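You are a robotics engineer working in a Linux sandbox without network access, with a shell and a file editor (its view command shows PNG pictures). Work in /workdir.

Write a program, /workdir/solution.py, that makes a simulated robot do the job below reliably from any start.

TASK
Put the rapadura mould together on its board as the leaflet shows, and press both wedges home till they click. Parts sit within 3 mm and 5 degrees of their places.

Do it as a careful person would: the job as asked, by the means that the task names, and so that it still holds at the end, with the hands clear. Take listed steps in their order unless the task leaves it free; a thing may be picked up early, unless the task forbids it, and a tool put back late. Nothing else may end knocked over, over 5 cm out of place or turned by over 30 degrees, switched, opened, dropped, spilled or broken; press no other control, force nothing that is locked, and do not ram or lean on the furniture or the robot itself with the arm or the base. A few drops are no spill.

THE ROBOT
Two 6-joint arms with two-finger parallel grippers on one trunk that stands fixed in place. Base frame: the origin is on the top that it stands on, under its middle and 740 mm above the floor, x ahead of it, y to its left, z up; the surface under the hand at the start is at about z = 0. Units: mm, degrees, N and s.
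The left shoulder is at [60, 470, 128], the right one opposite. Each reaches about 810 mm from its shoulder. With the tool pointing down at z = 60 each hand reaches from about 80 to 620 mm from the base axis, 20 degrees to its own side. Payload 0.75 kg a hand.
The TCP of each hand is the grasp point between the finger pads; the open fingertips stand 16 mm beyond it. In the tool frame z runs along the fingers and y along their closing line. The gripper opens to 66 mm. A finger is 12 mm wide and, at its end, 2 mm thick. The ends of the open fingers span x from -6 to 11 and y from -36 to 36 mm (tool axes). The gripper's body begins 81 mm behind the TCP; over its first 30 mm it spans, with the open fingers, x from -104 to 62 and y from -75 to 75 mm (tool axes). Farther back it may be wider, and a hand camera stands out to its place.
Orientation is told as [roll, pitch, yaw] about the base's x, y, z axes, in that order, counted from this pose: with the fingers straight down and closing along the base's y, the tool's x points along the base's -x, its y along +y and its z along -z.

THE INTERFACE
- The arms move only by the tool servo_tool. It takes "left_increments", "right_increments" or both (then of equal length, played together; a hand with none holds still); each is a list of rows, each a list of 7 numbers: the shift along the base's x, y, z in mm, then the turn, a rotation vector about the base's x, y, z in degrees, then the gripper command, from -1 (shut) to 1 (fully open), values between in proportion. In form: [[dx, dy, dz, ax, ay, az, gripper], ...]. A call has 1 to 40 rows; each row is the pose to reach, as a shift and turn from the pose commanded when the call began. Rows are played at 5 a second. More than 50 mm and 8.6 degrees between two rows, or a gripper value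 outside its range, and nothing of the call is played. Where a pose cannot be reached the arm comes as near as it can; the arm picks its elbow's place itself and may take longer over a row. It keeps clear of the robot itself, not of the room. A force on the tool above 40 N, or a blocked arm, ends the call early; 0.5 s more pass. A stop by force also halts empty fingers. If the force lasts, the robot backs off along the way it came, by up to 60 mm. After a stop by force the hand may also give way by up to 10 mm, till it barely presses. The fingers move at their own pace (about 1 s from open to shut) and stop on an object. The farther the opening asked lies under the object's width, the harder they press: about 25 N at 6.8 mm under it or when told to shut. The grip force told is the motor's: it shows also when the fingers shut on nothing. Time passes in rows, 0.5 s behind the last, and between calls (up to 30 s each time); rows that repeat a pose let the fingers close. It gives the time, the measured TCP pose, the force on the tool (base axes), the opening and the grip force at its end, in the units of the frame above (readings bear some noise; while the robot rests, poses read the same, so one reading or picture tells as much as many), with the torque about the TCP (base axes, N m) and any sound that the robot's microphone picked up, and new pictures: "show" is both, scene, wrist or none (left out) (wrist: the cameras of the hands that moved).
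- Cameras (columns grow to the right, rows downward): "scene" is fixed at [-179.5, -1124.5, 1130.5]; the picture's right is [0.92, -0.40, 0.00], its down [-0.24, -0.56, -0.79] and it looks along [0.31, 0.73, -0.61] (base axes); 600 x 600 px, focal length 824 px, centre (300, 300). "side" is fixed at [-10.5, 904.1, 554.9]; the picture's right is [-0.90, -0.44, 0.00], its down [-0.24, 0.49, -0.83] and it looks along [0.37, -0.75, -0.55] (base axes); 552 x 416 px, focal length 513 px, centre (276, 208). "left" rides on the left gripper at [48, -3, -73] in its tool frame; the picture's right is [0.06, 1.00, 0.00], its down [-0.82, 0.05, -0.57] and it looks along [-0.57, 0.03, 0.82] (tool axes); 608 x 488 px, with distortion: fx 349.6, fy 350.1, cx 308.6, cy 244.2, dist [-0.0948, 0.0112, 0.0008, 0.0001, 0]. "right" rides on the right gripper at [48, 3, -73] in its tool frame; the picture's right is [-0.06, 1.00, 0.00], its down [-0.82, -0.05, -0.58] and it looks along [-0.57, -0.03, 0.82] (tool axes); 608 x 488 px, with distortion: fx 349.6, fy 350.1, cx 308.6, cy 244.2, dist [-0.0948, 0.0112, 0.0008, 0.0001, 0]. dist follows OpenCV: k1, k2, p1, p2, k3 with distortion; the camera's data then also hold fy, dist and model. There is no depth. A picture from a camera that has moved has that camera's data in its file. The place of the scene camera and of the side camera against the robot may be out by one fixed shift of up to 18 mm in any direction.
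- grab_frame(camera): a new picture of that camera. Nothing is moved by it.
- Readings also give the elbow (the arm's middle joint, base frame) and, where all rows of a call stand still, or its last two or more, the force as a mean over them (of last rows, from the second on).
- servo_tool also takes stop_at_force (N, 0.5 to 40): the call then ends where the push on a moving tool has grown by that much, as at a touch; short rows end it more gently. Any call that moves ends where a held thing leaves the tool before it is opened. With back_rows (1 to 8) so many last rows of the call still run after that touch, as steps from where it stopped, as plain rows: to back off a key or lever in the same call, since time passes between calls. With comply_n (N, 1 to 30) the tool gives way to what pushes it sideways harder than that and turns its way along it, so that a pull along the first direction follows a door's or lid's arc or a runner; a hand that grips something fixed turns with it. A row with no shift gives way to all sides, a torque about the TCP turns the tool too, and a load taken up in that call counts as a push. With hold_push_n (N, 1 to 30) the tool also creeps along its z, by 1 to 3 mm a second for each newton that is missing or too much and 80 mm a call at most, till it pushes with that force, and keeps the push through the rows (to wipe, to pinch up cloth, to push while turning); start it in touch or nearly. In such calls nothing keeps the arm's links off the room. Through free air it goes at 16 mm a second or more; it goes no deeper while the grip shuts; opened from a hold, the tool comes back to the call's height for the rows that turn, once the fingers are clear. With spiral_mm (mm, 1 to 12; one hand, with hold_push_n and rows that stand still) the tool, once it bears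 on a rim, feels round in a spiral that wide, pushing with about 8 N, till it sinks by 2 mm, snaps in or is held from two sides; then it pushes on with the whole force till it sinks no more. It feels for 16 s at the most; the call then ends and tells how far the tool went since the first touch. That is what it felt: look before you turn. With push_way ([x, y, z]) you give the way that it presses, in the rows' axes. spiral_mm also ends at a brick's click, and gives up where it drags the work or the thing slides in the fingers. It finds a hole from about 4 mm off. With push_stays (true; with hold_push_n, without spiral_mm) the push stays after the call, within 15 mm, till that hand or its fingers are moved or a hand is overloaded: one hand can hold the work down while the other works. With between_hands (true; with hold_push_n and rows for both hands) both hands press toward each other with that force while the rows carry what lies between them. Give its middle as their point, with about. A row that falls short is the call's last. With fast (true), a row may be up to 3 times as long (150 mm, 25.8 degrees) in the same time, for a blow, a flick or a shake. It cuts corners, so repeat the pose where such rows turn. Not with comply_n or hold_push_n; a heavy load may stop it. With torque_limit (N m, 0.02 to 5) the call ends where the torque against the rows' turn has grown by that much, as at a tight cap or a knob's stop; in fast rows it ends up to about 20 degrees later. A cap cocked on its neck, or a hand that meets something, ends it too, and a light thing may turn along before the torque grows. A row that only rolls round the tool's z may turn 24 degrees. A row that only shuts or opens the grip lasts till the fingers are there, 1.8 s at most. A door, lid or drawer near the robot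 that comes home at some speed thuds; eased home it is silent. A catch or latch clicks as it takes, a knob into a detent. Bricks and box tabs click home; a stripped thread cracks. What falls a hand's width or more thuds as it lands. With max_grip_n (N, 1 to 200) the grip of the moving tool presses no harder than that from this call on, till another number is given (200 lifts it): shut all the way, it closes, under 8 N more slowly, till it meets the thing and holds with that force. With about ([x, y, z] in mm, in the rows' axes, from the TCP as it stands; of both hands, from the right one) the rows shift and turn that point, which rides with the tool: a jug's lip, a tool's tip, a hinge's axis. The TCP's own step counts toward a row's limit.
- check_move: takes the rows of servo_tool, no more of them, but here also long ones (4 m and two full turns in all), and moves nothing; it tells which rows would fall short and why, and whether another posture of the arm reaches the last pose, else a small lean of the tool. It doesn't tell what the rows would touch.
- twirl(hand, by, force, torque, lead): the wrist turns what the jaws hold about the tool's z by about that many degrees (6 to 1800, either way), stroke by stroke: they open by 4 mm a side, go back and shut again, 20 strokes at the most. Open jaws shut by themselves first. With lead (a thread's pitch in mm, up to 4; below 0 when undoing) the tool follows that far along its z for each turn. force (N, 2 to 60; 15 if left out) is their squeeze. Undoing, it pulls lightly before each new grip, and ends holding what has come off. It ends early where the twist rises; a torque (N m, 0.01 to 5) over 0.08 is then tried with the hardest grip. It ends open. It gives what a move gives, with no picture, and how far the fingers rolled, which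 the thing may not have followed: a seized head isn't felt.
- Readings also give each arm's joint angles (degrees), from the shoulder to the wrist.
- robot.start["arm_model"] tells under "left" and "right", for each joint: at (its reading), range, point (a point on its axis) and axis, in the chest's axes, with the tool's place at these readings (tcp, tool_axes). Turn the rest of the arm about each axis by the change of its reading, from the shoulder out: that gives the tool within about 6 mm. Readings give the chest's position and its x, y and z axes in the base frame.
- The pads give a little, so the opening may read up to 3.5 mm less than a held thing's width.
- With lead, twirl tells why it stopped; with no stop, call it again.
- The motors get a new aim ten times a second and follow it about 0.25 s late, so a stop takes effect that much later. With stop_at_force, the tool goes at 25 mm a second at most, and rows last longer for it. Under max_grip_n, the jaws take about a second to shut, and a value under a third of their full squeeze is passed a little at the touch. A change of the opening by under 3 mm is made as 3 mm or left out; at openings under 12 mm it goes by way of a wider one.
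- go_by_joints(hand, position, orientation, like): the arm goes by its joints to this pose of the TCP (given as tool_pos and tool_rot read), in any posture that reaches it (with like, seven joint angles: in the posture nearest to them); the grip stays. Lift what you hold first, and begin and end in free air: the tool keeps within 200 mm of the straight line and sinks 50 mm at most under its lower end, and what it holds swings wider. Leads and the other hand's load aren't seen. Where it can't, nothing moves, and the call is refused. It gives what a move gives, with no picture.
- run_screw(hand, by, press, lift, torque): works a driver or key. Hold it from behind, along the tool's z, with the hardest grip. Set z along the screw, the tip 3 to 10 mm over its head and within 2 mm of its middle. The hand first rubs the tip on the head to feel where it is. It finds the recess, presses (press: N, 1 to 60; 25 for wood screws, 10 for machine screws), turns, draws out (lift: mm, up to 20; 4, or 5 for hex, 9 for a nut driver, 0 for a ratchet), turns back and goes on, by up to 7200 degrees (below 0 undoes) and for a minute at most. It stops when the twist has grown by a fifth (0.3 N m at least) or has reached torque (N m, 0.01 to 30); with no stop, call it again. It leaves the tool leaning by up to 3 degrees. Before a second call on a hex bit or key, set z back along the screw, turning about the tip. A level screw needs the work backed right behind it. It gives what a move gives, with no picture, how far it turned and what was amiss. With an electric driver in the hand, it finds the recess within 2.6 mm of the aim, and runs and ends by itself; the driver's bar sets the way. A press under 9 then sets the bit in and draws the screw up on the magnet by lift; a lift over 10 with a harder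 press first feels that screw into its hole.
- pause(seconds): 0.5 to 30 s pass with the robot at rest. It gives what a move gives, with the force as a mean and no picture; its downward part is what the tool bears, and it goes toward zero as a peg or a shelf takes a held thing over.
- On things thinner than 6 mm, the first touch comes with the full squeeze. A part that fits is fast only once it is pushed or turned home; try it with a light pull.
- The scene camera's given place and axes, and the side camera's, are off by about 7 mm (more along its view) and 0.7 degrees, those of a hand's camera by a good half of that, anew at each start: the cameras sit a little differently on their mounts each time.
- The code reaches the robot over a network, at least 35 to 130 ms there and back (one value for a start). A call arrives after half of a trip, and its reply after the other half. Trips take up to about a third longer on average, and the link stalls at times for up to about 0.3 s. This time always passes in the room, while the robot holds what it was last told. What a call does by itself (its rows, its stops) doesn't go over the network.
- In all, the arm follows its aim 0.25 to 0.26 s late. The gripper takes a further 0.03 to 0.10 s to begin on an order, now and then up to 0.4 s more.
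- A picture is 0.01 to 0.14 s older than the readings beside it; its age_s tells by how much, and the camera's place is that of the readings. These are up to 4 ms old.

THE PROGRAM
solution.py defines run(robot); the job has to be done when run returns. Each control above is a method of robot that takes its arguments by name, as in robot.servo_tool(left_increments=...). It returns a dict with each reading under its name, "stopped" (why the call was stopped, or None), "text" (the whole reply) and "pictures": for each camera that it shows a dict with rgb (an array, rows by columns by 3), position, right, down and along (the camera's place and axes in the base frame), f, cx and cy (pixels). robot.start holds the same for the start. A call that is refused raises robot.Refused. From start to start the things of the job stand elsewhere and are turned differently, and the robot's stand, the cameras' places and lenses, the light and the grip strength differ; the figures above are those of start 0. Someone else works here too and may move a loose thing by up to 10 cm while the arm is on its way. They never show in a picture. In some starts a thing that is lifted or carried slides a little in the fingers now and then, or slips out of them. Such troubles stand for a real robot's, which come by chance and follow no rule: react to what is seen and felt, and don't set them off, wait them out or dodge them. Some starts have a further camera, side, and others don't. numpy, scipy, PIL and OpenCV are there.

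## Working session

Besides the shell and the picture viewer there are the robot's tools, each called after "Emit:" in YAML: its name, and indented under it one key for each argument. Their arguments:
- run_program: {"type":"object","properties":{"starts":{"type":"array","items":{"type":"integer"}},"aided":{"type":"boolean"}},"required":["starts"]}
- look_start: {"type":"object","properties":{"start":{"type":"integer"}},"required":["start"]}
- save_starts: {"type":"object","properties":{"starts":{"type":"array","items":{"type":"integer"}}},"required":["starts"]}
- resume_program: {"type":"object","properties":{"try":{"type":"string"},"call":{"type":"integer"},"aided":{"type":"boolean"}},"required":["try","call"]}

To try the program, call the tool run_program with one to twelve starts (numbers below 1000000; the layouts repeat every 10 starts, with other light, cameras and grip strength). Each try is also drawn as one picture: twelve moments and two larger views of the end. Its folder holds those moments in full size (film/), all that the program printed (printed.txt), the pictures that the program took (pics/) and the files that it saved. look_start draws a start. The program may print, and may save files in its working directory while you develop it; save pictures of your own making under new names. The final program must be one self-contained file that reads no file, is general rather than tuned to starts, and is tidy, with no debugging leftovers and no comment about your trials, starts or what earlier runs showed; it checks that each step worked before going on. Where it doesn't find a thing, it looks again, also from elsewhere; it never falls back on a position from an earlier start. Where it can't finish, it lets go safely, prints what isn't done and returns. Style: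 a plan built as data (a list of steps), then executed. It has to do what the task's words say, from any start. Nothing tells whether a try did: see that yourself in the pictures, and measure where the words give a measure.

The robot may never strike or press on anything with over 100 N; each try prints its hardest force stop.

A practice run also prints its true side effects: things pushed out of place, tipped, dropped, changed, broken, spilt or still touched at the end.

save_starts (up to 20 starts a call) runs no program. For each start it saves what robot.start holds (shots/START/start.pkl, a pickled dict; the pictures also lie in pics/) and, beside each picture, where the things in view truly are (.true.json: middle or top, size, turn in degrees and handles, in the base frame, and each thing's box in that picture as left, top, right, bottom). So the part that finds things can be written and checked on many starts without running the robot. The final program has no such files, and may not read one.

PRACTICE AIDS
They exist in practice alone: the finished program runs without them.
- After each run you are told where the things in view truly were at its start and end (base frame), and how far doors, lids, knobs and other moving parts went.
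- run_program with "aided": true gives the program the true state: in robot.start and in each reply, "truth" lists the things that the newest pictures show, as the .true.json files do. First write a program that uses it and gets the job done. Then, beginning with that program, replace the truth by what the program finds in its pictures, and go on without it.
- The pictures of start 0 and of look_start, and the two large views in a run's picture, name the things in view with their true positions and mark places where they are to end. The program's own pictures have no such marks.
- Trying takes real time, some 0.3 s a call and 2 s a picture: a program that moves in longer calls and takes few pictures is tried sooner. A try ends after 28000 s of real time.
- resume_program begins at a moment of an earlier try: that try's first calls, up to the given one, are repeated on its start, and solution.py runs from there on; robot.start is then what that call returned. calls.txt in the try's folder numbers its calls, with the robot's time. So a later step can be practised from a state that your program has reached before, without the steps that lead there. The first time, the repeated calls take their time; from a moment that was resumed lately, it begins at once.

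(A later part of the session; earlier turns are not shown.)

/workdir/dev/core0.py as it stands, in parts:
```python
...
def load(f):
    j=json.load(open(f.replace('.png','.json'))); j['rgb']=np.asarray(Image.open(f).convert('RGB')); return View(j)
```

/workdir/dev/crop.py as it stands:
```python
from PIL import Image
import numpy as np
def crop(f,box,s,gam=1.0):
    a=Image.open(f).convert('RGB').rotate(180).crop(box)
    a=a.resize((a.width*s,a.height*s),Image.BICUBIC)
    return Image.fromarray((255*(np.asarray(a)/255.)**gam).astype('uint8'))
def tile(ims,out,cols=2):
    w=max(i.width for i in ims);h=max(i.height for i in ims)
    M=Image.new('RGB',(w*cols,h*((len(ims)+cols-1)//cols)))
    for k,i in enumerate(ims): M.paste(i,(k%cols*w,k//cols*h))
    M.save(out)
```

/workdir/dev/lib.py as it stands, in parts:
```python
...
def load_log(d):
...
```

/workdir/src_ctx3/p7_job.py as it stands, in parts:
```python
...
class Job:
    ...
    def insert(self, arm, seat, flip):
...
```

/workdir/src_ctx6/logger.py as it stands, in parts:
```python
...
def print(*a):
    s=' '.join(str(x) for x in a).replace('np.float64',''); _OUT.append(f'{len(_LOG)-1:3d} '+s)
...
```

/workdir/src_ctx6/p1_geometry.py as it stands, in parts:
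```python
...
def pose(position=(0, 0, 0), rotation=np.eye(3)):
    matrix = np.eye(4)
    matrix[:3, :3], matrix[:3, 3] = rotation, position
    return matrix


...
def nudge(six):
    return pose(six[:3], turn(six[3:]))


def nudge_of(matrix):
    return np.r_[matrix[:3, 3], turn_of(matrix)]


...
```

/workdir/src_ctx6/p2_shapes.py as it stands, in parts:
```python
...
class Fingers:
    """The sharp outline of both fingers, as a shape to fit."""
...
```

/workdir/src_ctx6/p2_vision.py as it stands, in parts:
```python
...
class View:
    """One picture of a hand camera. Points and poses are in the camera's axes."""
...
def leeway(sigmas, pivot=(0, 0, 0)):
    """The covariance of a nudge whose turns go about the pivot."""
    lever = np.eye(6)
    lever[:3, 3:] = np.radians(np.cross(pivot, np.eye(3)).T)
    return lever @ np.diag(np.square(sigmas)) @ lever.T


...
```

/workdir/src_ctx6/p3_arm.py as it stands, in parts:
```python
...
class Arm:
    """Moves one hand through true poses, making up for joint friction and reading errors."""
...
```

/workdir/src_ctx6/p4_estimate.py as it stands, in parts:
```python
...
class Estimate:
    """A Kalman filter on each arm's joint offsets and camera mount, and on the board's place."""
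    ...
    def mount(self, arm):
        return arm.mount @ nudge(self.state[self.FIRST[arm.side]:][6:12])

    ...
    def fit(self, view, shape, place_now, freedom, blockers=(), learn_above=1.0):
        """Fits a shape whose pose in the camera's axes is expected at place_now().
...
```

```bash
cd /workdir && cat src/p6_grasp.py
```

```text
# ---------------------------------------------------------------- grasps

def finger_points(opening):
    return np.array([(x, side * (opening / 2 + y), FINGERTIP - up) for up in np.arange(0, 70, 4.0) for side in (1, -1)
                     for x in np.linspace(-4 - 0.35 * up, 9 + 0.2 * up, 4) for y in (0, 2 + 0.46 * up)])


# Points on the hand camera and on the gripper's body, in tool axes.
BODY_POINTS = np.array([(x, y, z) for x, z in ((40, -72), (65, -61), (78, -80)) for y in range(-24, 25, 8)]
                       + [(x, y, -81) for x in np.linspace(-104, 62, 18) for y in np.linspace(-75, 75, 16)])


def clearance(points, prisms):
    return min([points[:, 2].min()] + [prism.distance(points) for prism in prisms])


def crowding(tool, points, prisms, room=8):
    """A cost that grows as points of the hand come near the table or the prisms."""
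    return max(room - clearance(apply(tool, points), prisms), 0) ** 2 / 4


@dataclass(eq=False)
class Grasp:
    """A way to hold a part: the tool's pose in the part's axes before and after the fingers shut.

    `roll` is the angle between the two, and `seats` tells whether the part can be put in while it is held so.
    """
    open_pose: np.ndarray
    shut_pose: np.ndarray
    roll: float
    width: float
    cost: float
    seats: bool

    @property
    def opening(self):
        return self.width + (16 if self.seats else 13) + abs(self.roll) / 2


def grasps_at(pads, width, leans, rolls=(0,), back=0, cost=0, seats=False):
    """Grasps that come down along the z of the frame `pads`, and shut along its y."""
    to_tool = DOWN @ pose(-PADS - (0, 0, back))
    for flip, lean, roll in product((0, 180), leans, rolls):
        leaning = pads @ placed(yaw=flip, pitch=-lean)
        yield Grasp(leaning @ placed(roll=roll) @ to_tool, leaning @ to_tool, roll, width,
                    cost + (lean / 12) ** 2 + abs(roll), seats)


def slat_grasps(shape, top_offsets, solid_offsets):
    """From the top and the foot across the slat's thickness, from either face across its height."""
    thickness, height = shape.size[1:]
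    for x in top_offsets:
        yield from grasps_at(placed(x, 0, height / 2 + 6.7), thickness, (0, 8, -8, 15, -15, 22, -22, 28, -28),
                             (0, 7, -7, 13, -13), cost=abs(x) / 10, seats=True)
    for x, roll in product(solid_offsets, (180, 90, -90)):
        yield from grasps_at(placed(x, 0, height / 2, roll=roll), thickness if roll == 180 else height,
                             (0, 15, -15, 28, -28), back=4.5, cost=abs(x) / 25)


def wedge_grasps():
    """At either end: across the wedge's width from all round, across its thickness from either side."""
    yield from grasps_at(placed(6, 0, 48), WEDGE.size[1], (-25, -15, -32, -40, -46, 0, 15, 25, 32, 40), seats=True)
    for z, thickness in ((14, 11.8), (48, 18.5)):
        middle = placed(thickness / 2, 0, z, pitch=5.6)
        for pitch in range(0, 360, 45):
            yield from grasps_at(middle @ placed(pitch=pitch), WEDGE.size[1], (0, 15, -15), (0, 10, -10), back=4.5, cost=1)
        for roll in (90, -90):
            yield from grasps_at(middle @ placed(roll=roll) @ placed(yaw=90), thickness, (0, 15, -15, 30, -30), cost=1)


GRASPS = {shape: sorted(found, key=lambda grasp: grasp.cost) for shape, found in (
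    (LONG, slat_grasps(LONG, (0, 15, -15, 55, -55, 70, -70), (0, 70, -70))),
    (CROSS, slat_grasps(CROSS, (33, -33, 45, -45, 60, -60), (33, -33, 46, -46))),
    (WEDGE, wedge_grasps()))}
LIFT, MEETING_POINT = 45, (320, 0, 200)


class Planner:
    """Chooses grasps, places on the table, and how the hands pass a fallen part between them."""
    EASY, FAIR, HOPELESS, HANDOVER = 11, 30, 80, 15

    def __init__(self, scene):
        self.scene = scene

    @staticmethod
    def taking_cost(arm, part, grasp, obstacles):
        tool = part.place @ grasp.open_pose
        if tool[2, 2] > -0.6 or not arm.can_use(tool, LIFT):
            return np.inf
        tilt = np.degrees(np.arcsin(abs((part.place @ grasp.shut_pose)[2, 1])))
        fingers = crowding(tool, finger_points(grasp.opening), obstacles, 8 if part.stands else 5)
        if fingers > 5 and not part.stands:
            return np.inf
        return grasp.cost + (tilt / 15) ** 2 + max(fingers, crowding(tool, BODY_POINTS, obstacles))

    @staticmethod
    def placing_cost(arm, start, there, lift, width, obstacles):
        """The cost of bringing the tool from `start` to `there`, where it lets go `lift` higher at the most."""
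        effort = arm.effort(start, there)
        if effort == np.inf:
            return effort
        return (effort + crowding(there, BODY_POINTS, obstacles)
                + 10 * crowding(shifted(there, z=lift), finger_points(width), obstacles, 1.5))

    def choose(self, arm, parts, goals, lift=0):
        """The cost of the best way for one hand to bring a part to a goal, that part, the grasp and the goal."""
        best = self.HOPELESS, None, None, None
        for part in parts:
            obstacles = self.scene.obstacles(without=part)
            for grasp in GRASPS[part.shape]:
                if not grasp.seats or grasp.cost >= best[0]:
                    continue
                taking = self.taking_cost(arm, part, grasp, obstacles)
                for goal in goals if taking < best[0] else ():
                    cost = taking + self.placing_cost(arm, part.place @ grasp.open_pose, goal @ grasp.shut_pose,
                                                      lift, grasp.width, obstacles)
                    if cost < best[0]:
                        best = cost, part, grasp, goal
        return best

    def free_spots(self, shape, ideal, without=None):
        """Both ways to stand a part on the table, clear of all else and near the ideal place."""
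        obstacles = self.scene.obstacles(without)

        def cost(spot):
            room = min(prism.distance(Part(shape, spot).spine) for prism in obstacles)
            return norm(spot[:2, 3] - ideal) / 20 + max(40 - room, 0)

        steps = range(-90, 91, 15)
        spots = (placed(ideal[0] + x, ideal[1] + y, 0, yaw) for x, y, yaw in product(steps, steps, (0, 90)))
        spot = min(spots, key=cost)
        return [spot, spot @ placed(yaw=180)]

    def resting_place(self, arm):
        """A free place for the held part, on that of its sides which is turned away from the hand."""
        shape, turns = arm.held, Rotation.create_group("O").as_matrix()
        spot = self.free_spots(shape, (330, 420) if arm.side == "left" else (300, -300))[0]
        places = [spot @ pose(rotation=axes) for axes in turns if shape is WEDGE or abs(axes[0, 0]) > 0.5]
        places = [shifted(place, z=-apply(place, shape.corners)[:, 2].min()) for place in places]
        return min(places, key=lambda place: min(arm.effort(arm.tool, place @ inv(arm.hold)), 15)
                   + 40 * (place @ inv(arm.hold))[2, 2])

    def way_out(self, part):
        """The short slide over the table that leaves most room around a lying part."""
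        obstacles = self.scene.obstacles(without=part)
        points = np.vstack([part.spine, apply(part.place, part.shape.outline)]) * (1, 1, 0) + (0, 0, 10)

        def room(shift):
            return min(prism.distance(points + shift) for prism in obstacles)

        shifts = [turn((0, 0, yaw)) @ (length, 0, 0) for yaw, length in product(range(0, 360, 20), (20, 35, 50, 65))]
        return max(shifts, key=lambda shift: min(room(shift), 32) + min(room(shift / 2), 5) - norm(shift) / 20)

    def touching(self, point, start):
        """The cost, the arm and the pose with which shut fingertips best bear down on the point."""
        obstacles = self.scene.obstacles()
        tools = [hand(*point, yaw, lean) @ pose((-PADS[0], 0, -FINGERTIP))
                 for yaw, lean in product(range(0, 360, 30), (0, 12, -12, 24, -24))]
        return min(((arm.effort(arm.tool, tool) + 100 * (1 + tool[2, 2]) + (arm is not start)
                     + crowding(shifted(tool, z=6), finger_points(0), obstacles, 4), arm, tool)
                    for arm, tool in product(self.scene.arms.values(), tools)), key=lambda choice: choice[0])

    def meeting(self, shape, giver, held_at, width, grasp):
        """The part's pose in which the other hand best takes it by the grasp, or None where it cannot."""
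        taker, offered = self.scene.other(giver), grasp.shut_pose
        if held_at[:3, 2] @ offered[:3, 2] > 0.45 or norm(apply(held_at, PADS) - apply(offered, PADS)) < 25:
            return None
        outline = apply(inv(held_at) @ offered, gripper(round(grasp.opening)).outline)
        gaps = [prism.distance(outline) for prism in gripper(round(width + 14)).prisms]
        if min(gaps[:8]) < 10 or min(gaps[8:]) < 20:
            return None
        to_left = (offered - held_at)[:3, 2] * (1 if giver.side == "left" else -1)
        level = pose(rotation=Rotation.align_vectors([(0, 1, 0)], [to_left])[0].as_matrix())
        best, least = None, np.inf
        for yaw, pitch in product((0, 25, -25), range(0, 360, 20)):
            place = placed(*MEETING_POINT, yaw, pitch) @ level @ pose(-(held_at + offered)[:3, 3] / 2)
            tools = place @ held_at, place @ offered, place @ offered @ placed(z=-100)
            slope = abs(place[2, 0]) * (shape is not WEDGE)
            if slope > 0.5 or max(tool[2, 2] for tool in tools) > 0.1:
                continue
            postures = [arm.joints_for(tool, margin=3) for arm, tool in zip((giver, taker, taker), tools)]
            if all(joints is not None for joints in postures):
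                cost = 3 * slope + sum((joints[3] / 90) ** 2 + (joints[5] / 150) ** 2 for joints in postures[:2])
                best, least = (place, cost) if cost < least else (best, least)
        return best

    def onward(self, shape, giver, grasp, handovers, finals):
        """The grasps by which the part is passed on so many times, to end in one of the final ones; or None."""
        if not handovers:
            return []
        for offered in finals if handovers == 1 else GRASPS[shape]:
            if not offered.roll and self.meeting(shape, giver, grasp.shut_pose, grasp.width, offered) is not None:
                rest = self.onward(shape, self.scene.other(giver), offered, handovers - 1, finals)
                if rest is not None:
                    return [offered] + rest
        return None

    def relay(self, arm, part, goals, lift):
        """The hand that takes the part, and the grasps, one a hand in turn, after which `arm` can put it in."""
        obstacles, all_grasps = self.scene.obstacles(without=part), GRASPS[part.shape]
        ends = {grasp: grasp.cost + min(self.placing_cost(arm, DOWN, goal @ grasp.shut_pose, lift, grasp.width, obstacles)
                                        for goal in goals) for grasp in all_grasps if grasp.seats and not grasp.roll}
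        finals = sorted((grasp for grasp in ends if ends[grasp] < self.FAIR / 2), key=ends.get)
        starts = {(first, grasp, handovers): self.taking_cost(first, part, grasp, obstacles) + self.HANDOVER * handovers
                  for first, handovers in ((self.scene.other(arm), 1), (arm, 2)) for grasp in all_grasps}
        for first, grasp, handovers in sorted(starts, key=starts.get)[:20]:
            if starts[first, grasp, handovers] < self.HOPELESS:
                rest = self.onward(part.shape, first, grasp, handovers, finals)
                if rest:
                    return first, [grasp] + rest
        return None, []
```

```bash
cd /workdir && sed -n 1,260p src/p7_job.py
```

```text
# ---------------------------------------------------------------- handling parts

PARKED = {"left": hand(260, 420, 240), "right": hand(260, -400, 240)}
SAFE_HEIGHT, HOVER = 145, 4.5
CARRY_HEIGHTS = {LONG: 100, CROSS: 120, WEDGE: 105}


def upward(tool):
    """The steepest way along which open fingers slide off what they hold."""
    way = np.cross(tool[:3, 1], np.cross((0, 0, 1), tool[:3, 1]))
    return way / norm(way)


class Hands:
    """Moves the hands about, and takes, passes on and releases parts."""

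    def __init__(self, scene, planner):
        self.scene, self.planner = scene, planner

    @staticmethod
    def park(arm):
        if norm(difference(PARKED[arm.side], arm.tool)) > 30:
            arm.move(arm.raised(arm.tool, SAFE_HEIGHT), PARKED[arm.side], step=42)

    def travel(self, arm, goal, opening=Arm.FULL_OPENING):
        """Takes the empty hand over all parts to the goal, with the other hand out of the way."""
        self.park(self.scene.other(arm))
        arm.ask_opening(opening)
        arm.move(arm.raised(arm.tool, SAFE_HEIGHT), arm.raised(goal, SAFE_HEIGHT), goal, step=42)

    def view(self, arm, goal):
        self.travel(arm, goal)
        self.scene.look(arm)

    def look_at(self, first, point, bearing, distance):
        """Looks at the point from one side, with either hand. The arm that did it, or None."""
        for arm in (first, self.scene.other(first)):
            goal = arm.facing(point, bearing, distance, 32)
            outline = gripper(Arm.FULL_OPENING).outline
            if goal is not None and clearance(apply(goal, outline), self.scene.obstacles()) > 15:
                self.view(arm, goal)
                return arm
        return None

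    def close_on(self, arm, part, grasp, way):
        """Lines the open hand up with the part, goes in against `way`, and shuts the fingers on it."""
        def tool_at(lift):
            return shifted(part.place @ grasp.open_pose, *(lift * way))

        for lift in (LIFT, 32, 32, 32):
            arm.settle(tool_at(lift), 1.5)
            self.scene.look(arm)
            if not self.scene.confirm(arm, part, lift == LIFT):
                self.scene.doubt(part)
                raise Trouble(f"the {part.shape.name} is not where it was")
            miss = difference(tool_at(lift), arm.tool)
            print('   take', lift, miss)  # dev
            if norm(np.cross(miss[:3], way)) < 2.5 and norm(miss[3:]) < 6:
                break
        arm.move(tool_at(0), step=6)
        arm.settle(tool_at(0), 1.2)
        miss = PADS - apply(inv(arm.tool) @ part.place @ grasp.open_pose, PADS)
        arm.grip(0)
        print('   gripped', arm.opening, miss)  # dev
        if abs(arm.opening - grasp.width) > 4:
            self.scene.doubt(part)
            raise Trouble(f"the fingers did not shut on the {part.shape.name}")
        arm.held = part.shape
        arm.hold = arm.last_seating = shifted(inv(grasp.shut_pose), *miss * (-1, 0, -1))

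    def take(self, arm, part, grasp):
        way = upward(part.place @ grasp.shut_pose)
        self.travel(arm, shifted(part.place @ grasp.open_pose, *(LIFT * way)), grasp.opening)
        self.close_on(arm, part, grasp, way)
        self.scene.loose.remove(part)
        self.scene.pockets += part.pocket
        arm.move(shifted(arm.tool, z=20), step=7)
        self.lift(arm)

    def hand_over(self, giver, grasp):
        """Passes the held part to the other hand, which takes it by the grasp."""
        taker = self.scene.other(giver)
        place = self.planner.meeting(giver.held, giver, inv(giver.hold), giver.opening, grasp)
        if place is None:
            raise Trouble(f"the {giver.held.name} cannot be passed on as it is held")
        self.park(taker)
        giver.move(giver.raised(giver.tool, MEETING_POINT[2]), place @ inv(giver.hold), step=25)
        self.scene.look(giver)
        part = Part(giver.held, giver.tool @ giver.hold)
        tool = part.place @ grasp.open_pose
        taker.ask_opening(grasp.opening)
        taker.move(tool @ placed(z=-100), tool @ placed(z=-LIFT), step=30)
        self.close_on(taker, part, grasp, -tool[:3, 2])
        self.let_go(giver)
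        self.park(giver)
        self.scene.look(taker)

    @staticmethod
    def lift(arm):
        """Raises the held part till it clears all others."""
        rise = max(CARRY_HEIGHTS[arm.held] - apply(arm.tool @ arm.hold, arm.held.corners)[:, 2].min(), 0)
        arm.move(arm.raised(arm.tool, arm.tool[2, 3] + min(rise, 25)), arm.raised(arm.tool, arm.tool[2, 3] + rise),
                 step=20)

    def carry(self, arm, goal):
        """Brings the held part over the goal, keeping it away from the leaflet behind the board."""
        self.park(self.scene.other(arm))
        place, tool = arm.tool @ arm.hold, goal @ inv(arm.hold)
        back = shifted(arm.tool, x=min(self.scene.board[0, 3] + 30 - place[0, 3], 0))
        over = arm.raised(tool, tool[2, 3] + CARRY_HEIGHTS[arm.held] - goal[2, 3])
        arm.move(arm.raised(back, 0), arm.raised(over, back[2, 3]), over, step=25)
        self.scene.look(arm)

    def set_down(self, arm, spot):
        self.carry(arm, spot)
        arm.settle(shifted(spot, z=10) @ inv(arm.hold), 1.5)
        arm.go(shifted(spot, z=-4) @ inv(arm.hold), step=3, touching=True)
        self.scene.loose.append(Part(arm.held, shifted(spot, *(arm.tool @ arm.hold - spot)[:2, 3])))
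        self.let_go(arm)

    @staticmethod
    def let_go(arm):
        """Opens the fingers and draws them off: upward near the table, backward in the air."""
        arm.held = None
        arm.relax()
        arm.grip(min(arm.opening + 14, arm.FULL_OPENING))
        way = 35 * upward(arm.tool) if arm.tool[2, 3] < SAFE_HEIGHT else -70 * arm.tool[:3, 2]
        arm.move(arm.raised(shifted(arm.tool, *way), 0), step=10)
        arm.grip(arm.FULL_OPENING)

    def poise(self, first, point):
        """Brings the shut fingertips of either hand just over the point. That arm, and its pose at the touch."""
        cost, arm, tool = self.planner.touching(point, first)
        if cost > Planner.HOPELESS:
            raise Trouble(f"no fingertip gets at {point.round()}")
        self.travel(arm, shifted(tool, z=25), 0)
        self.scene.look(arm)
        arm.settle(shifted(tool, z=8), 1.2)
        return arm, tool

    def press(self, first, point):
        arm, tool = self.poise(first, point)
        arm.push(20)
        arm.move(shifted(tool, z=25), step=10)

    def slide_clear(self, first, part):
        """Draws a lying part, under the fingertips, away from what it lies against."""
        shift, solid = self.planner.way_out(part), part.shape.middle + (0, 0, 9 * (part.shape is CROSS))
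        face = np.argmax(np.abs(part.place[2, :3]) / part.shape.size)
        solid[face] += np.sign(part.place[2, face]) * part.shape.size[face] / 2
        print('  slide', apply(part.place, solid), shift)  # dev
        arm, tool = self.poise(first, apply(part.place, solid))
        arm.go(shifted(tool, z=-6), shifted(tool, *shift[:2], 6 - apply(part.place, solid)[2]), step=4, touching=True)
        arm.move(shifted(arm.tool, z=35), step=10)
        part.place = shifted(part.place, *shift)
        self.scene.doubt(part)


class Placing:
    """The held part on its way into a seat."""

    def __init__(self, scene, arm, seat):
        self.scene, self.arm, self.seat, self.watcher = scene, arm, seat, None
        costs = [Planner.placing_cost(arm, arm.tool, scene.board @ place @ inv(arm.hold), seat.release,
                                      seat.shape.size[1], scene.obstacles()) for place in seat.places]
        self.place = seat.places[np.argmin(costs)]
        if min(costs) == np.inf:
            raise Trouble(f"the {seat.shape.name} cannot be brought to its seat as it is held")

    def goal(self, lift=0, along=0):
        return self.scene.board @ self.place @ placed(along, 0, lift)

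    def tool_at(self, lift, along=0):
        return self.goal(lift, along) @ inv(self.arm.hold)

    def offsets(self, along=0, tool=None):
        """How far each corner of the part's foot is from its place."""
        foot, tool = self.seat.shape.foot, self.arm.tool if tool is None else tool
        return apply(inv(self.goal(0, along)) @ tool @ self.arm.hold, foot) - foot

    def miss(self, along, tool=None):
        """The sideways error, as a share of what the seat forgives."""
        return norm(self.offsets(along, tool)[:, :2] / self.seat.slack, axis=1).max()

    def off(self):  # dev
        return nudge_of(inv(self.goal()) @ self.arm.tool @ self.arm.hold)  # dev

    def post_watcher(self):
        """Has the free hand look on from the side, from where a slat's slide in the fingers shows best."""
        other = self.scene.other(self.arm)
        goal = other.facing(self.goal(self.seat.entry + 20)[:3, 3], -90, 285, 55)
        if goal is not None:
            other.ask_opening(other.FULL_OPENING)
            other.move(shifted(goal, y=-60), goal, step=42)
            self.watcher = other
            self.scene.watch(other)

    def look(self):
        self.scene.look(self.arm)
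        if self.watcher:
            self.scene.watch(self.watcher)

    def line_up(self, along=0):
        """Brings the part just above the mould, till the picture shows it in line with its seat."""
        for _ in range(5):
            self.arm.settle(self.tool_at(self.seat.entry + 7, along), 1)
            self.look()
            print('   line up', round(self.miss(along), 2), self.off())  # dev
            if self.miss(along) < 1.5:
                return
        if self.miss(along) > 4:
            raise Trouble(f"the {self.seat.shape.name} does not come in line with its seat")

    def hover(self, along):
        """Brings the part a little above where the fit gets tight, so that a push takes it there."""
        arm = self.arm
        for _ in range(5):
            arm.go(arm.dipped(self.tool_at(self.seat.gate, along), -HOVER), step=4, touching=True)
            print('   hover', along, round(self.miss(along, arm.dipped(arm.tool, self.offsets()[:, 2].mean() - self.seat.gate)), 2), self.off(), arm.force)  # dev
            if self.miss(along, arm.dipped(arm.tool, self.offsets()[:, 2].mean() - self.seat.gate)) < 1:
                break

    def ease_in(self):
        """Lowers a slat; where it stands on an edge, lifts it and tries a little further along."""
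        arm, gate = self.arm, self.seat.gate
        if self.seat.shape is CROSS:
            self.post_watcher()
        self.line_up()
        for along in (0, 1, -1, 2, -2, 3, -3):
            self.hover(along)
            arm.push(HOVER + 7.5)
            self.look()
            print('   peck ', along, self.off(), arm.force, self.offsets()[:, 2].max().round(1))  # dev
            if self.offsets()[:, 2].max() < gate - 2:
                break
        else:
            raise Trouble(f"the {self.seat.shape.name} does not go into its seat")
        mould = self.scene.mould.moved(self.scene.board)
        for lift in np.arange(0, gate - 7.5):
            if clearance(apply(self.tool_at(lift), finger_points(arm.opening)), mould) > 1.5:
                arm.go(self.tool_at(lift - 1.5, self.offsets()[:, 0].mean()), step=3, touching=True)
                print('   down', lift, self.off(), arm.force)  # dev
                break

    def drive_in(self):
        """Lowers a wedge along its ramp and presses it. Where it doesn't click, lifts it and tries again."""
        for along in (0.5, 2, -1):
            self.line_up(2.5)
            self.arm.go(self.tool_at(20, 1.5), step=4, touching=True)
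            self.hover(along)
            self.arm.push(*range(12, 41, 4))
            if self.arm.clicked:
                break


# ---------------------------------------------------------------- the job

SEATS = ([Seat(LONG, placed(0, y, GROOVE_FLOOR), 5, 5, (0.7, 1.0), "left") for y in GROOVES]
         + [Seat(CROSS, placed(x, 0, BOARD_TOP, 90), 36, 17.5, (0.6, 1.2), "left") for x in (-35, 35, 105, -105)]
         + [Seat(WEDGE, placed(111.5, y, BOARD_TOP), 36, 0, (1.0, 1.2), "right") for y in (-33, 33)])
```

```bash
cd /workdir && sed -n 261,520p src/p7_job.py; cat src/logger.py src/x_drop2.py
```

```text
VIEWS = {LONG: ("left", [hand(330, 450, 300, 0, 20), hand(380, 440, 300, -90, 20),
                         hand(380, 560, 300, -90, 20), hand(260, 380, 300, 0, 15)]),
         CROSS: ("right", [hand(330, -220, 280, 90, 15), hand(200, -160, 280, 90, 10),
                           hand(220, -130, 280, 0, 10), hand(380, -170, 250, 0, 10)]),
         WEDGE: ("right", [hand(420, -130, 230), hand(470, -220, 230, 80),
                           hand(400, -60, 190, -30), hand(380, -250, 250, 0, 10)])}
TABLE_SPOTS = ((340, 150), (400, -120), (380, 440), (180, -80), (180, 300), (350, -350))
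WITHIN_BOTH_REACHES = (290, -80)
MOST_HEIGHT = 2.5


class Job:
    """The actions of the plan's steps. Each may be called again after it raised Trouble."""

    def __init__(self, robot):
        self.scene = Scene(robot)
        self.planner = Planner(self.scene)
        self.hands = Hands(self.scene, self.planner)
        self.left, self.right = self.scene.arms.values()

    def find_board(self):
        for goal in (hand(360, 300, 230, -90), hand(300, 170, 280), hand(380, 250, 300, -90, 10)):
            self.hands.view(self.left, goal)
            if self.scene.find_board(self.left):
                break
        else:
            raise Trouble("the board is not to be seen")
        for arm, goal in ((self.left, hand(-80, 0, 140)), (self.left, hand(-20, 0, 170, 90)),
                          (self.right, hand(200, 0, 170, 180)), (self.right, hand(150, 20, 170, 0, 15))):
            self.hands.view(arm, self.scene.board @ goal)

    def search_around(self, missed):
        """Looks from several sides at where a part was missed."""
        point, views = np.array([*missed.middle[:2], 30]), []
        for bearing in (0, 90, 180, 270, 45, 225, 135, 315):
            arm = self.hands.look_at(self.left if point[1] > 50 else self.right, point, bearing, 300)
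            views += [arm.view] if arm else []
            if len(views) == 5:
                break
        if len(views) > 2:
            self.scene.spot_fallen(views, missed)

    def survey(self, shape):
        """The loose parts of a kind that may be taken next. Where some are missing, looks for them anew."""
        scene = self.scene
        wanted = sum(seat.shape is shape and seat not in scene.filled for seat in SEATS)
        if len(scene.parts(shape)) != wanted:
            scene.loose = [part for part in scene.loose if part.shape is not shape or not part.stands]
            for missed in reversed(scene.missed):
                if missed.shape is shape and len(scene.parts(shape)) < wanted:
                    self.search_around(missed)
            side, goals = VIEWS[shape]
            for goal in goals:
                if len(scene.parts(shape)) < wanted:
                    self.hands.view(scene.arms[side], goal)
                    scene.spot(scene.arms[side], shape)
            for x, y in TABLE_SPOTS:
                if not scene.parts(shape):
                    self.search_around(Part(shape, placed(x, y)))
            print('  found', shape.name, [(*part.middle.round(), round(yaw_of(part.place))) for part in scene.parts(shape)])  # dev
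        parts = scene.parts(shape)
        if not parts:
            raise Trouble(f"no loose {shape.name} is to be seen")
        if len(parts) == wanted:
            scene.missed = [missed for missed in scene.missed if missed.shape is not shape]
        urgent = [part for part in parts if not part.stands and (scene.in_the_way(part) or part.middle[2] > 30)]
        if urgent:
            return [max(urgent, key=lambda part: part.middle[2])]
        return [part for part in parts if part.stands] or parts

    def bring_near(self, parts):
        """Has the right hand stand a cross slat where the left one reaches it. False if it cannot."""
        choices = [self.planner.choose(self.right, [part], self.planner.free_spots(CROSS, WITHIN_BOTH_REACHES, part))
                   for part in parts]
        cost, part, grasp, spot = min(choices, key=lambda choice: choice[0])
        if cost < Planner.FAIR:
            print('  stage', part.middle, spot[:3, 3], yaw_of(spot), nudge_of(grasp.open_pose @ DOWN), cost)  # dev
            self.hands.take(self.right, part, grasp)
            self.hands.set_down(self.right, spot)
        return cost < Planner.FAIR

    def pass_to(self, arm, part, goals, seat):
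        """Takes up a part that lies awkwardly, and hands it on till the arm holds it right. False if there is no way."""
        holder, grasps = self.planner.relay(arm, part, goals, seat.release)
        if holder:
            print('  relay', holder.side, part.middle, [(g.shut_pose[:3, 3].round().tolist(), g.shut_pose[:3, 2].round(1).tolist()) for g in grasps])  # dev
            self.hands.take(holder, part, grasps[0])
        for offered in grasps[1:]:
            self.hands.hand_over(holder, offered)
            holder = self.scene.other(holder)
        return holder is not None

    def fetch(self, arm, seat):
        """Gets a part into the hand, held so that it can go into the seat."""
        goals = [self.scene.board @ place for place in seat.places]
        for rounds_left in (3, 2, 1, 0):
            parts = self.survey(seat.shape)
            cost, part, grasp, _ = self.planner.choose(arm, parts, goals, seat.release)
            if seat.shape is CROSS and cost > Planner.EASY and rounds_left == 3 and self.bring_near(parts):
                continue
            if cost > Planner.FAIR and any(self.pass_to(arm, awkward, goals, seat) for awkward in parts):
                return
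            if part:
                print('  chose', part.middle, nudge_of(grasp.open_pose @ DOWN), round(cost, 1))  # dev
                self.hands.take(arm, part, grasp)
                return
            if rounds_left and not parts[0].stands:
                self.hands.slide_clear(arm, parts[0])
            else:
                self.scene.doubt(parts[0])
        raise Trouble(f"no {seat.shape.name} can be taken")

    def put_aside(self, part):
        """Takes a part off the board and lays it on the table."""
        obstacles = self.scene.obstacles(without=part)
        costs = {(arm, grasp): Planner.taking_cost(arm, part, grasp, obstacles)
                 for arm, grasp in product((self.left, self.right), GRASPS[part.shape])}
        arm, grasp = min(costs, key=costs.get)
        if costs[arm, grasp] > Planner.HOPELESS:
            self.scene.doubt(part)
            raise Trouble(f"a {part.shape.name} lies in the way")
        self.hands.take(arm, part, grasp)
        self.hands.set_down(arm, self.planner.resting_place(arm))

    def inspect(self, seat):
        """The part that lies in or on the seat, seen from the side, or None."""
        point = apply(self.scene.board @ seat.place, seat.shape.middle)
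        across = {LONG: 180, CROSS: 90, WEDGE: -110}[seat.shape]
        for bearing, distance in ((across, 190), (across + 35, 210), (across - 35, 230), (across + 180, 230)):
            arm = self.hands.look_at(self.scene.arms[seat.side], point, bearing, distance)
            part = arm and self.scene.in_seat(arm, seat)
            if part:
                return part
        return None

    def finish(self, seat):
        """Notes whether the seat is filled: by a wedge that has clicked, or by a slat that is seen to be down."""
        scene, is_wedge = self.scene, seat.shape is WEDGE
        scene.mark(seat, is_wedge and self.right.clicked)
        if seat in scene.filled:
            self.right.clicked = False
            return
        part = self.inspect(seat)
        if part and MOST_HEIGHT < scene.height_in(seat, part) < seat.gate - 2:
            self.hands.press(self.left, apply(part.place, (0, 0, seat.shape.high[2])))
            part = self.inspect(seat)
        if part and (is_wedge or scene.height_in(seat, part) > MOST_HEIGHT):
            scene.loose.append(part)
        elif part:
            scene.mark(seat, True)

    def fill(self, seat):
        scene, arm = self.scene, self.scene.arms[seat.side]
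        for part in [part for part in scene.loose if part.shape is not seat.shape and scene.in_the_way(part)]:
            self.put_aside(part)
        self.fetch(arm, seat)
        placing = Placing(scene, arm, seat)
        self.hands.carry(arm, placing.goal())
        if seat.shape is WEDGE:
            placing.drive_in()
        else:
            placing.ease_in()
        self.hands.let_go(arm)
        self.finish(seat)
        if seat not in scene.filled:
            scene.missed.append(Part(seat.shape, scene.board @ seat.place))
            raise Trouble(f"the {seat.shape.name} is not home in its seat")

    def clear_hands(self):
        for arm in (self.left, self.right):
            self.hands.park(arm)

    def empty_hands(self):
        """Gets both hands clear of whatever they touch, and sets down what they hold."""
        for arm in sorted((self.left, self.right), key=lambda arm: bool(arm.held)):
            if arm.held:
                self.hands.lift(arm)
                self.hands.set_down(arm, self.planner.resting_place(arm))
            else:
                self.hands.let_go(arm)
            if arm.lost:
                self.scene.doubt(arm.lost)
                arm.lost = None

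    def recover(self, seat):
        """After trouble: empties the hands, and finds out how the seat and the slats that lie free in theirs are."""
        scene = self.scene
        self.empty_hands()
        for other in [other for other in scene.filled if other.shape is scene.filled[-1].shape is not WEDGE]:
            self.finish(other)
            if other not in scene.filled:
                scene.missed.append(Part(other.shape, scene.board @ other.place))
        if seat and not any(scene.in_the_way(part) for part in scene.parts(seat.shape)):
            self.finish(seat)


# ---------------------------------------------------------------- the plan

@dataclass(eq=False)
class Step:
    """A step with a seat is done as long as that seat is filled; any other, once it has run."""
    name: str
    action: callable
    arguments: tuple = ()
    seat: Seat = None


def filling_steps(shape, wording):
    seats = [seat for seat in SEATS if seat.shape is shape]
    return [Step(wording.format(number), Job.fill, (seat,), seat) for number, seat in enumerate(seats, 1)]


PLAN = [Step("find the board", Job.find_board),
        Step("find the wedges", Job.survey, (WEDGE,)),
        Step("find the cross slats", Job.survey, (CROSS,)),
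        *filling_steps(LONG, "stand long slat {} in its groove"),
        *filling_steps(CROSS, "lay cross slat {} into its notches"),
        *filling_steps(WEDGE, "press wedge {} home"),
        Step("clear the hands", Job.clear_hands)]
ATTEMPTS = 6


def run(robot):
    job, have_run, failures, upset = Job(robot), set(), Counter(), False

    def steps_left():
        return [step for step in PLAN if not (step.seat in job.scene.filled if step.seat else step in have_run)]

    while steps_left() and max(failures.values(), default=0) < ATTEMPTS:
        step = steps_left()[0]
        print('recover' if upset else step.name)  # dev
        try:
            if upset:
                job.recover(step.seat)
                upset = False
            else:
                step.action(job, *step.arguments)
                have_run.add(step)
        except (Trouble, robot.Refused) as trouble:
            print(f"{step.name}: TROUBLE {trouble}")
            failures[step] += 1
            upset = True
    if not steps_left():
        print("The mould is together, and both wedges have clicked.")
        return
    for last_step in (job.empty_hands, job.empty_hands, job.clear_hands):
        try:
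            last_step()
        except (Trouble, robot.Refused) as trouble:
            print(f"letting go: {trouble}")
    print("Not done:", "; ".join(step.name for step in steps_left()))


import pickle as _pickle, traceback as _tb, builtins as _bi
_FITS=[]; _OUT=[]; _LOG=[]
def print(*a):
    s=' '.join(str(x) for x in a).replace('np.float64',''); _OUT.append(f'{len(_LOG)-1:3d} '+s)
class _Logged:
    def __init__(s, robot):
        s._r=robot; s.start=robot.start; s.Refused=robot.Refused; _LOG.append(('start',{},s._strip(robot.start)))
    def _strip(s,o):
        o=dict(o); o['pictures']={k:{a:b for a,b in p.items() if a!='rgb'} for k,p in (o.get('pictures') or {}).items()}; return o
    def __getattr__(s,name):
        def call(**kw):
            o=getattr(s._r,name)(**kw); _LOG.append((name,kw,s._strip(o))); return o
        return call
_init=View.__init__
def _new_init(self,picture):
    _init(self,picture); self.call=len(_LOG)-1; self.pos=picture['position']
View.__init__=_new_init
_fit=fit_shape
def fit_shape(shape,spread,*sights):
    f=_fit(shape,spread,*sights)
    for view,guess,blockers in sights:
        T=guess@nudge(f.change); P,_=view.edge_points(shape,T,blockers)
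        _FITS.append(dict(call=view.call,pos=view.pos,name=getattr(shape,'name','fingers'),guess=guess,place=T,score=float(f.score),count=f.count,change=f.change,sd=np.sqrt(np.diag(f.spread)),px=view.project(apply(T,P)).astype(np.float16)))
    return f
_run=run
def run(robot):
    np.set_printoptions(suppress=True,linewidth=200,precision=1)
    r=_Logged(robot)
    try: _run(r)
    except Exception: print(_tb.format_exc()[-900:])
    finally:
        _pickle.dump(_LOG,open('log.pkl','wb')); _pickle.dump(_FITS,open('fits.pkl','wb')); open('out.txt','w').write('\n'.join(_OUT)+'\n')
        _bi.print('\n'.join(_OUT[-2:])[-400:])

_carry=Hands.carry; _state={}
_run0=run
def run(robot):
    rng=np.random.default_rng(int(abs(robot.start['pictures']['left']['rgb'].astype(int).sum())))
    _state.update(rng=rng,todo={int(rng.integers(0,3)),int(rng.integers(3,7)),int(rng.integers(7,9))})
    _run0(robot)
def carry(self,arm,goal):
    n=len(self.scene.filled); rng=_state['rng']
    if n in _state['todo'] and goal[2,3]>20:
        _state['todo'].remove(n)
        over=arm.raised(goal@inv(arm.hold),arm.tool[2,3]); path=[arm.tool]+arm.way(arm.tool,over,10)
        k=int(rng.integers(0,len(path)-2)); arm.go(path[k])
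        arm.lost=Part(arm.held,arm.tool@arm.hold); arm.held=None; arm.ask_opening(45); arm.follow(path[k:k+3])
        raise Trouble('forced drop')
    _carry(self,arm,goal)
Hands.carry=carry
```

```bash
cd /workdir && ls dev | tr '\n' ' '; echo; cat dev/replay.py | head -60; cat dev/sub.py; ls runs/020_start75 | head; ls runs/020_start75/pics | head -8; cat dev/strip.py
```

```text
an1.py an2.py an3.py an4.py an5.py an6.py an7.py ba.pkl ba.py ba2.py best.py core0.py crop.py drops.py exp_base.py explore_base.py fing.py fing2.py fing3.py jl.py kin.py lib.py mont.py replay.py rough.py show.py slides.py stiff.py strip.py sub.py survey_cams.pkl t_board.py t_choose.py t_cls.py t_col.py t_col2.py t_det.py t_fall.py t_relay.py t_spot.py t_views.py tr.py wedges.py 
"""Replays a logged run through its own solution.py; hook(S) may patch the module first."""
from lib import *
import types,tempfile
class Out(Exception): pass
def replay(d,hook=None,source=None,upto=10**9):
    log=load_log(d); S=types.ModuleType('S'); sys.modules['S']=S
    exec(compile(open(source or d+'/solution.py').read(),'sol','exec'),S.__dict__)
    class R:
        start=log[0][2]; Refused=type('Refused',(Exception,),{}); k=0
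        def __getattr__(s,name):
            def call(**kw):
                R.k+=1
                if R.k>=min(len(log),upto) or log[R.k][0]!=name: raise Out(f'{R.k} {name}')
                return log[R.k][2]
            return call
    S.R=R; S.LOG=log
    if hook: hook(S)
    here=os.getcwd(); os.chdir(tempfile.mkdtemp())
    try: S.run(R())
    finally: os.chdir(here)
    return S
def sub(f,a,b):
    f='/workdir/src/'+f+'.py'; s=open(f).read(); assert s.count(a)==1,(f,s.count(a),a); open(f,'w').write(s.replace(a,b))
def cut(f,a,b,new):
    """replace from marker a up to (not including) marker b"""
    f='/workdir/src/'+f+'.py'; s=open(f).read(); assert s.count(a)==1,(f,s.count(a),a); i=s.index(a); j=s.index(b,i+1) if b else len(s); open(f,'w').write(s[:i]+new+s[j:])
calls.txt
film
film.png
fits.pkl
log.pkl
out.txt
pics
printed.txt
solution.py
000_left.json
000_left.png
000_right.json
000_right.png
000_scene.json
000_scene.png
000_side.json
000_side.png
import re
s=''.join(l for l in open('/workdir/solution.py') if not l.rstrip().endswith('# dev'))
s=s.replace('TROUBLE ','')
s=re.sub(r'\n\n\n(    \S)',r'\n\n\1',s).rstrip()+'\n'
open('/workdir/solution.py','w').write(s)
```

```bash
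cd /workdir/dev && cat lib.py; cat > t_fing.py <<'EOF'
from lib import *
import glob,pickle,time
sys.path.insert(0,'/workdir'); 
import types
S=types.ModuleType('S'); sys.modules['S']=S
src=''.join(open('/workdir/src/'+f+'.py').read() for f in 'p1_geometry p2_shapes p2_vision p3_arm p4_estimate p5_scene p5b_fallen p6_grasp p7_job'.split())
exec(compile(src,'sol','exec'),S.__dict__)
from itertools import product
np.set_printoptions(suppress=True,linewidth=200,precision=1)
starts=[(d,pickle.load(open(d,'rb'))) for d in sorted(glob.glob('/workdir/shots/*/start.pkl'))]
for d in sorted(glob.glob('/workdir/runs/020_*')): starts.append((d,load_log(d)[0][2]))
for d,st in starts:
    class R: start=st
    est=S.Estimate(); line=d[-22:]
    for side in ('left','right'):
        arm=S.Arm(R,side,est); v=S.View(st['pictures'][side]); sh=S.Fingers(arm.opening); res=[]
        for s in [(0,0,0)]+list(product((-3,3),(-3,3),(-5,5))):
            f=est.fit(v,sh,lambda: S.inv(est.mount(arm)@S.pose(s)),S.leeway((0.1,)*3+(0.02,)*3))
            res.append((f.score,s,f))
        b=max(res,key=lambda r:r[0])
        def mnt(r): return S.nudge_of(S.inv(arm.mount)@S.inv(S.inv(arm.mount@S.pose(r[1]))@S.nudge(r[2].change)))
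        line+=f' | {res[0][0]:.2f} {b[0]:.2f}'+(f' {mnt(res[0])} {mnt(b)}' if b[0]>res[0][0]+0.02 or b[0]<0.88 else '')
    print(line)
EOF
python3 t_fing.py
```

```text
import sys,pickle,json,glob,os,time
import numpy as np
from PIL import Image
sys.path.insert(0,'/workdir/dev')
from crop import tile
np.set_printoptions(suppress=True,linewidth=220,precision=2)
def src(*names):
    return ''.join(open(f'/workdir/src/{n}.py').read() for n in names)
def load_log(d):
    log=pickle.load(open(d+'/log.pkl','rb'))
    files={c:sorted(glob.glob(f'{d}/pics/*_{c}.png'),key=lambda f:int(f.split('/')[-1].split('_')[0])) for c in ('left','right','scene','side')}
    for k,(name,kw,o) in enumerate(log):
        for cam,p in o['pictures'].items():
            if not files[cam]: continue
            f=files[cam].pop(0); p['file']=f; p['rgb']=np.asarray(Image.open(f).convert('RGB'))
            assert np.allclose(json.load(open(f.replace('.png','.json')))['position'],p['position']),f
    return log
SURVEY=sorted(glob.glob('/workdir/runs/00[67]_start*'),key=lambda d:int(d.split('start')[-1]))
def truth(d):
    k=int(d.split('start')[-1])%10
    out={}
    for f in glob.glob(f'/workdir/shots/{k}/pics/*.true.json')+glob.glob(f'/workdir/shots/{k+10}/pics/*.true.json'):
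        for t in json.load(open(f))['things']: out[(t['name'],*t['centre'])]=t
    return list(out.values())

def draw(view,items,scale=1.,gam=.7,text='',mask=True):
    import cv2
    im=(255*(view.rgb/255.)**gam).astype(np.uint8)
    if mask: im[cv2.morphologyEx(view.clear,cv2.MORPH_GRADIENT,np.ones((2,2),np.uint8))>0]=(255,0,255)
    im=cv2.resize(im,None,fx=scale,fy=scale,interpolation=cv2.INTER_CUBIC)
    for k,(shape,T) in enumerate(items):
        P,_=view.edge_points(shape,T,items[:k]+items[k+1:],gap=5)
        for u in view.project(P@T[:3,:3].T+T[:3,3]): cv2.circle(im,tuple(np.round(((u+.5)*scale-.5)*16).astype(int).tolist()),10,(0,255,255),-1,cv2.LINE_AA,4)
    im=np.ascontiguousarray(im[::-1,::-1]); cv2.putText(im,text,(4,14),0,.45,(255,255,0),1,cv2.LINE_AA)
    return Image.fromarray(im)
kdir/shots/0/start.pkl | 0.95 0.95 | 0.93 0.93
kdir/shots/1/start.pkl | 0.93 0.93 | 0.96 0.96
dir/shots/10/start.pkl | 0.97 0.97 | 0.96 0.96
r/shots/1000/start.pkl | 0.92 0.93 | 0.94 0.95
r/shots/1001/start.pkl | 0.95 0.96 | 0.94 0.95
r/shots/1002/start.pkl | 0.93 0.94 | 0.97 0.97
r/shots/1003/start.pkl | 0.96 0.96 | 0.92 0.93
r/shots/1004/start.pkl | 0.96 0.97 | 0.97 0.97
r/shots/1005/start.pkl | 0.93 0.93 | 0.93 0.94
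r/shots/1006/start.pkl | 0.96 0.96 | 0.96 0.96
r/shots/1007/start.pkl | 0.95 0.95 | 0.97 0.97
r/shots/1008/start.pkl | 0.96 0.96 | 0.96 0.96
r/shots/1009/start.pkl | 0.94 0.94 | 0.96 0.96
r/shots/1010/start.pkl | 0.94 0.95 | 0.95 0.95
r/shots/1011/start.pkl | 0.94 0.94 | 0.92 0.92
r/shots/1012/start.pkl | 0.95 0.95 | 0.93 0.94
r/shots/1013/start.pkl | 0.97 0.97 | 0.95 0.96
r/shots/1014/start.pkl | 0.97 0.97 | 0.96 0.96
r/shots/1015/start.pkl | 0.95 0.95 | 0.96 0.96
r/shots/1016/start.pkl | 0.98 0.98 | 0.95 0.96
r/shots/1017/start.pkl | 0.94 0.94 | 0.97 0.98
r/shots/1018/start.pkl | 0.94 0.95 | 0.95 0.95
r/shots/1019/start.pkl | 0.96 0.96 | 0.96 0.96
r/shots/1020/start.pkl | 0.93 0.93 | 0.95 0.96
r/shots/1021/start.pkl | 0.95 0.95 | 0.92 0.92
r/shots/1022/start.pkl | 0.62 0.96 [ 3.1  0.9  8.  -0.1  0.1 -0.2] [ 2.9  7.3  1.6 -0.1  0.2 -0.3] | 0.95 0.96
r/shots/1023/start.pkl | 0.94 0.94 | 0.96 0.97
r/shots/1024/start.pkl | 0.97 0.97 | 0.94 0.95
r/shots/1025/start.pkl | 0.94 0.94 | 0.98 0.98
r/shots/1026/start.pkl | 0.94 0.94 | 0.96 0.97
r/shots/1027/start.pkl | 0.76 0.96 [ 0.7 -1.3 10.7  0.1  1.1 -0.5] [5.5 2.2 0.8 0.2 0.3 0.4] | 0.96 0.96
r/shots/1028/start.pkl | 0.95 0.95 | 0.65 0.94 [ 0.3  0.8  9.9  0.  -0.2 -0.2] [ 0.7  7.   3.8  0.1 -0.3 -0.1]
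r/shots/1029/start.pkl | 0.95 0.95 | 0.95 0.95
r/shots/1030/start.pkl | 0.97 0.97 | 0.94 0.94
r/shots/1031/start.pkl | 0.92 0.92 | 0.95 0.95
r/shots/1032/start.pkl | 0.93 0.94 | 0.96 0.96
r/shots/1033/start.pkl | 0.90 0.90 | 0.95 0.96
r/shots/1034/start.pkl | 0.97 0.97 | 0.95 0.95
r/shots/1035/start.pkl | 0.96 0.97 | 0.96 0.96
r/shots/1036/start.pkl | 0.91 0.92 | 0.96 0.97
r/shots/1037/start.pkl | 0.95 0.95 | 0.97 0.98
r/shots/1038/start.pkl | 0.92 0.93 | 0.97 0.97
r/shots/1039/start.pkl | 0.96 0.97 | 0.96 0.96
dir/shots/11/start.pkl | 0.98 0.98 | 0.94 0.94
dir/shots/12/start.pkl | 0.95 0.95 | 0.97 0.98
dir/shots/13/start.pkl | 0.93 0.93 | 0.94 0.94
dir/shots/14/start.pkl | 0.96 0.97 | 0.92 0.92
dir/shots/15/start.pkl | 0.95 0.95 | 0.97 0.97
dir/shots/16/start.pkl | 0.95 0.95 | 0.97 0.97
dir/shots/17/start.pkl | 0.97 0.97 | 0.98 0.98
dir/shots/18/start.pkl | 0.94 0.94 | 0.94 0.96
dir/shots/19/start.pkl | 0.96 0.96 | 0.96 0.96
kdir/shots/2/start.pkl | 0.97 0.97 | 0.97 0.97
kdir/shots/3/start.pkl | 0.92 0.93 | 0.96 0.97
kdir/shots/4/start.pkl | 0.96 0.96 | 0.95 0.96
kdir/shots/5/start.pkl | 0.96 0.96 | 0.98 0.98
kdir/shots/6/start.pkl | 0.96 0.96 | 0.95 0.95
kdir/shots/7/start.pkl | 0.98 0.98 | 0.97 0.97
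kdir/shots/8/start.pkl | 0.95 0.95 | 0.94 0.94
kdir/shots/9/start.pkl | 0.97 0.97 | 0.96 0.96
rkdir/runs/020_start38 | 0.96 0.96 | 0.96 0.97
rkdir/runs/020_start43 | 0.94 0.94 | 0.94 0.94
rkdir/runs/020_start64 | 0.98 0.98 | 0.95 0.95
rkdir/runs/020_start66 | 0.93 0.93 | 0.97 0.97
rkdir/runs/020_start67 | 0.98 0.98 | 0.96 0.96
rkdir/runs/020_start69 | 0.97 0.97 | 0.98 0.98
rkdir/runs/020_start70 | 0.94 0.95 | 0.95 0.95
rkdir/runs/020_start72 | 0.95 0.96 | 0.97 0.97
rkdir/runs/020_start73 | 0.92 0.92 | 0.92 0.92
rkdir/runs/020_start75 | 0.95 0.95 | 0.77 0.97 [-0.1  2.  14.  -0.2  0.7 -0.1] [ 4.3  5.2  4.4 -0.2 -0.   0.6]
```

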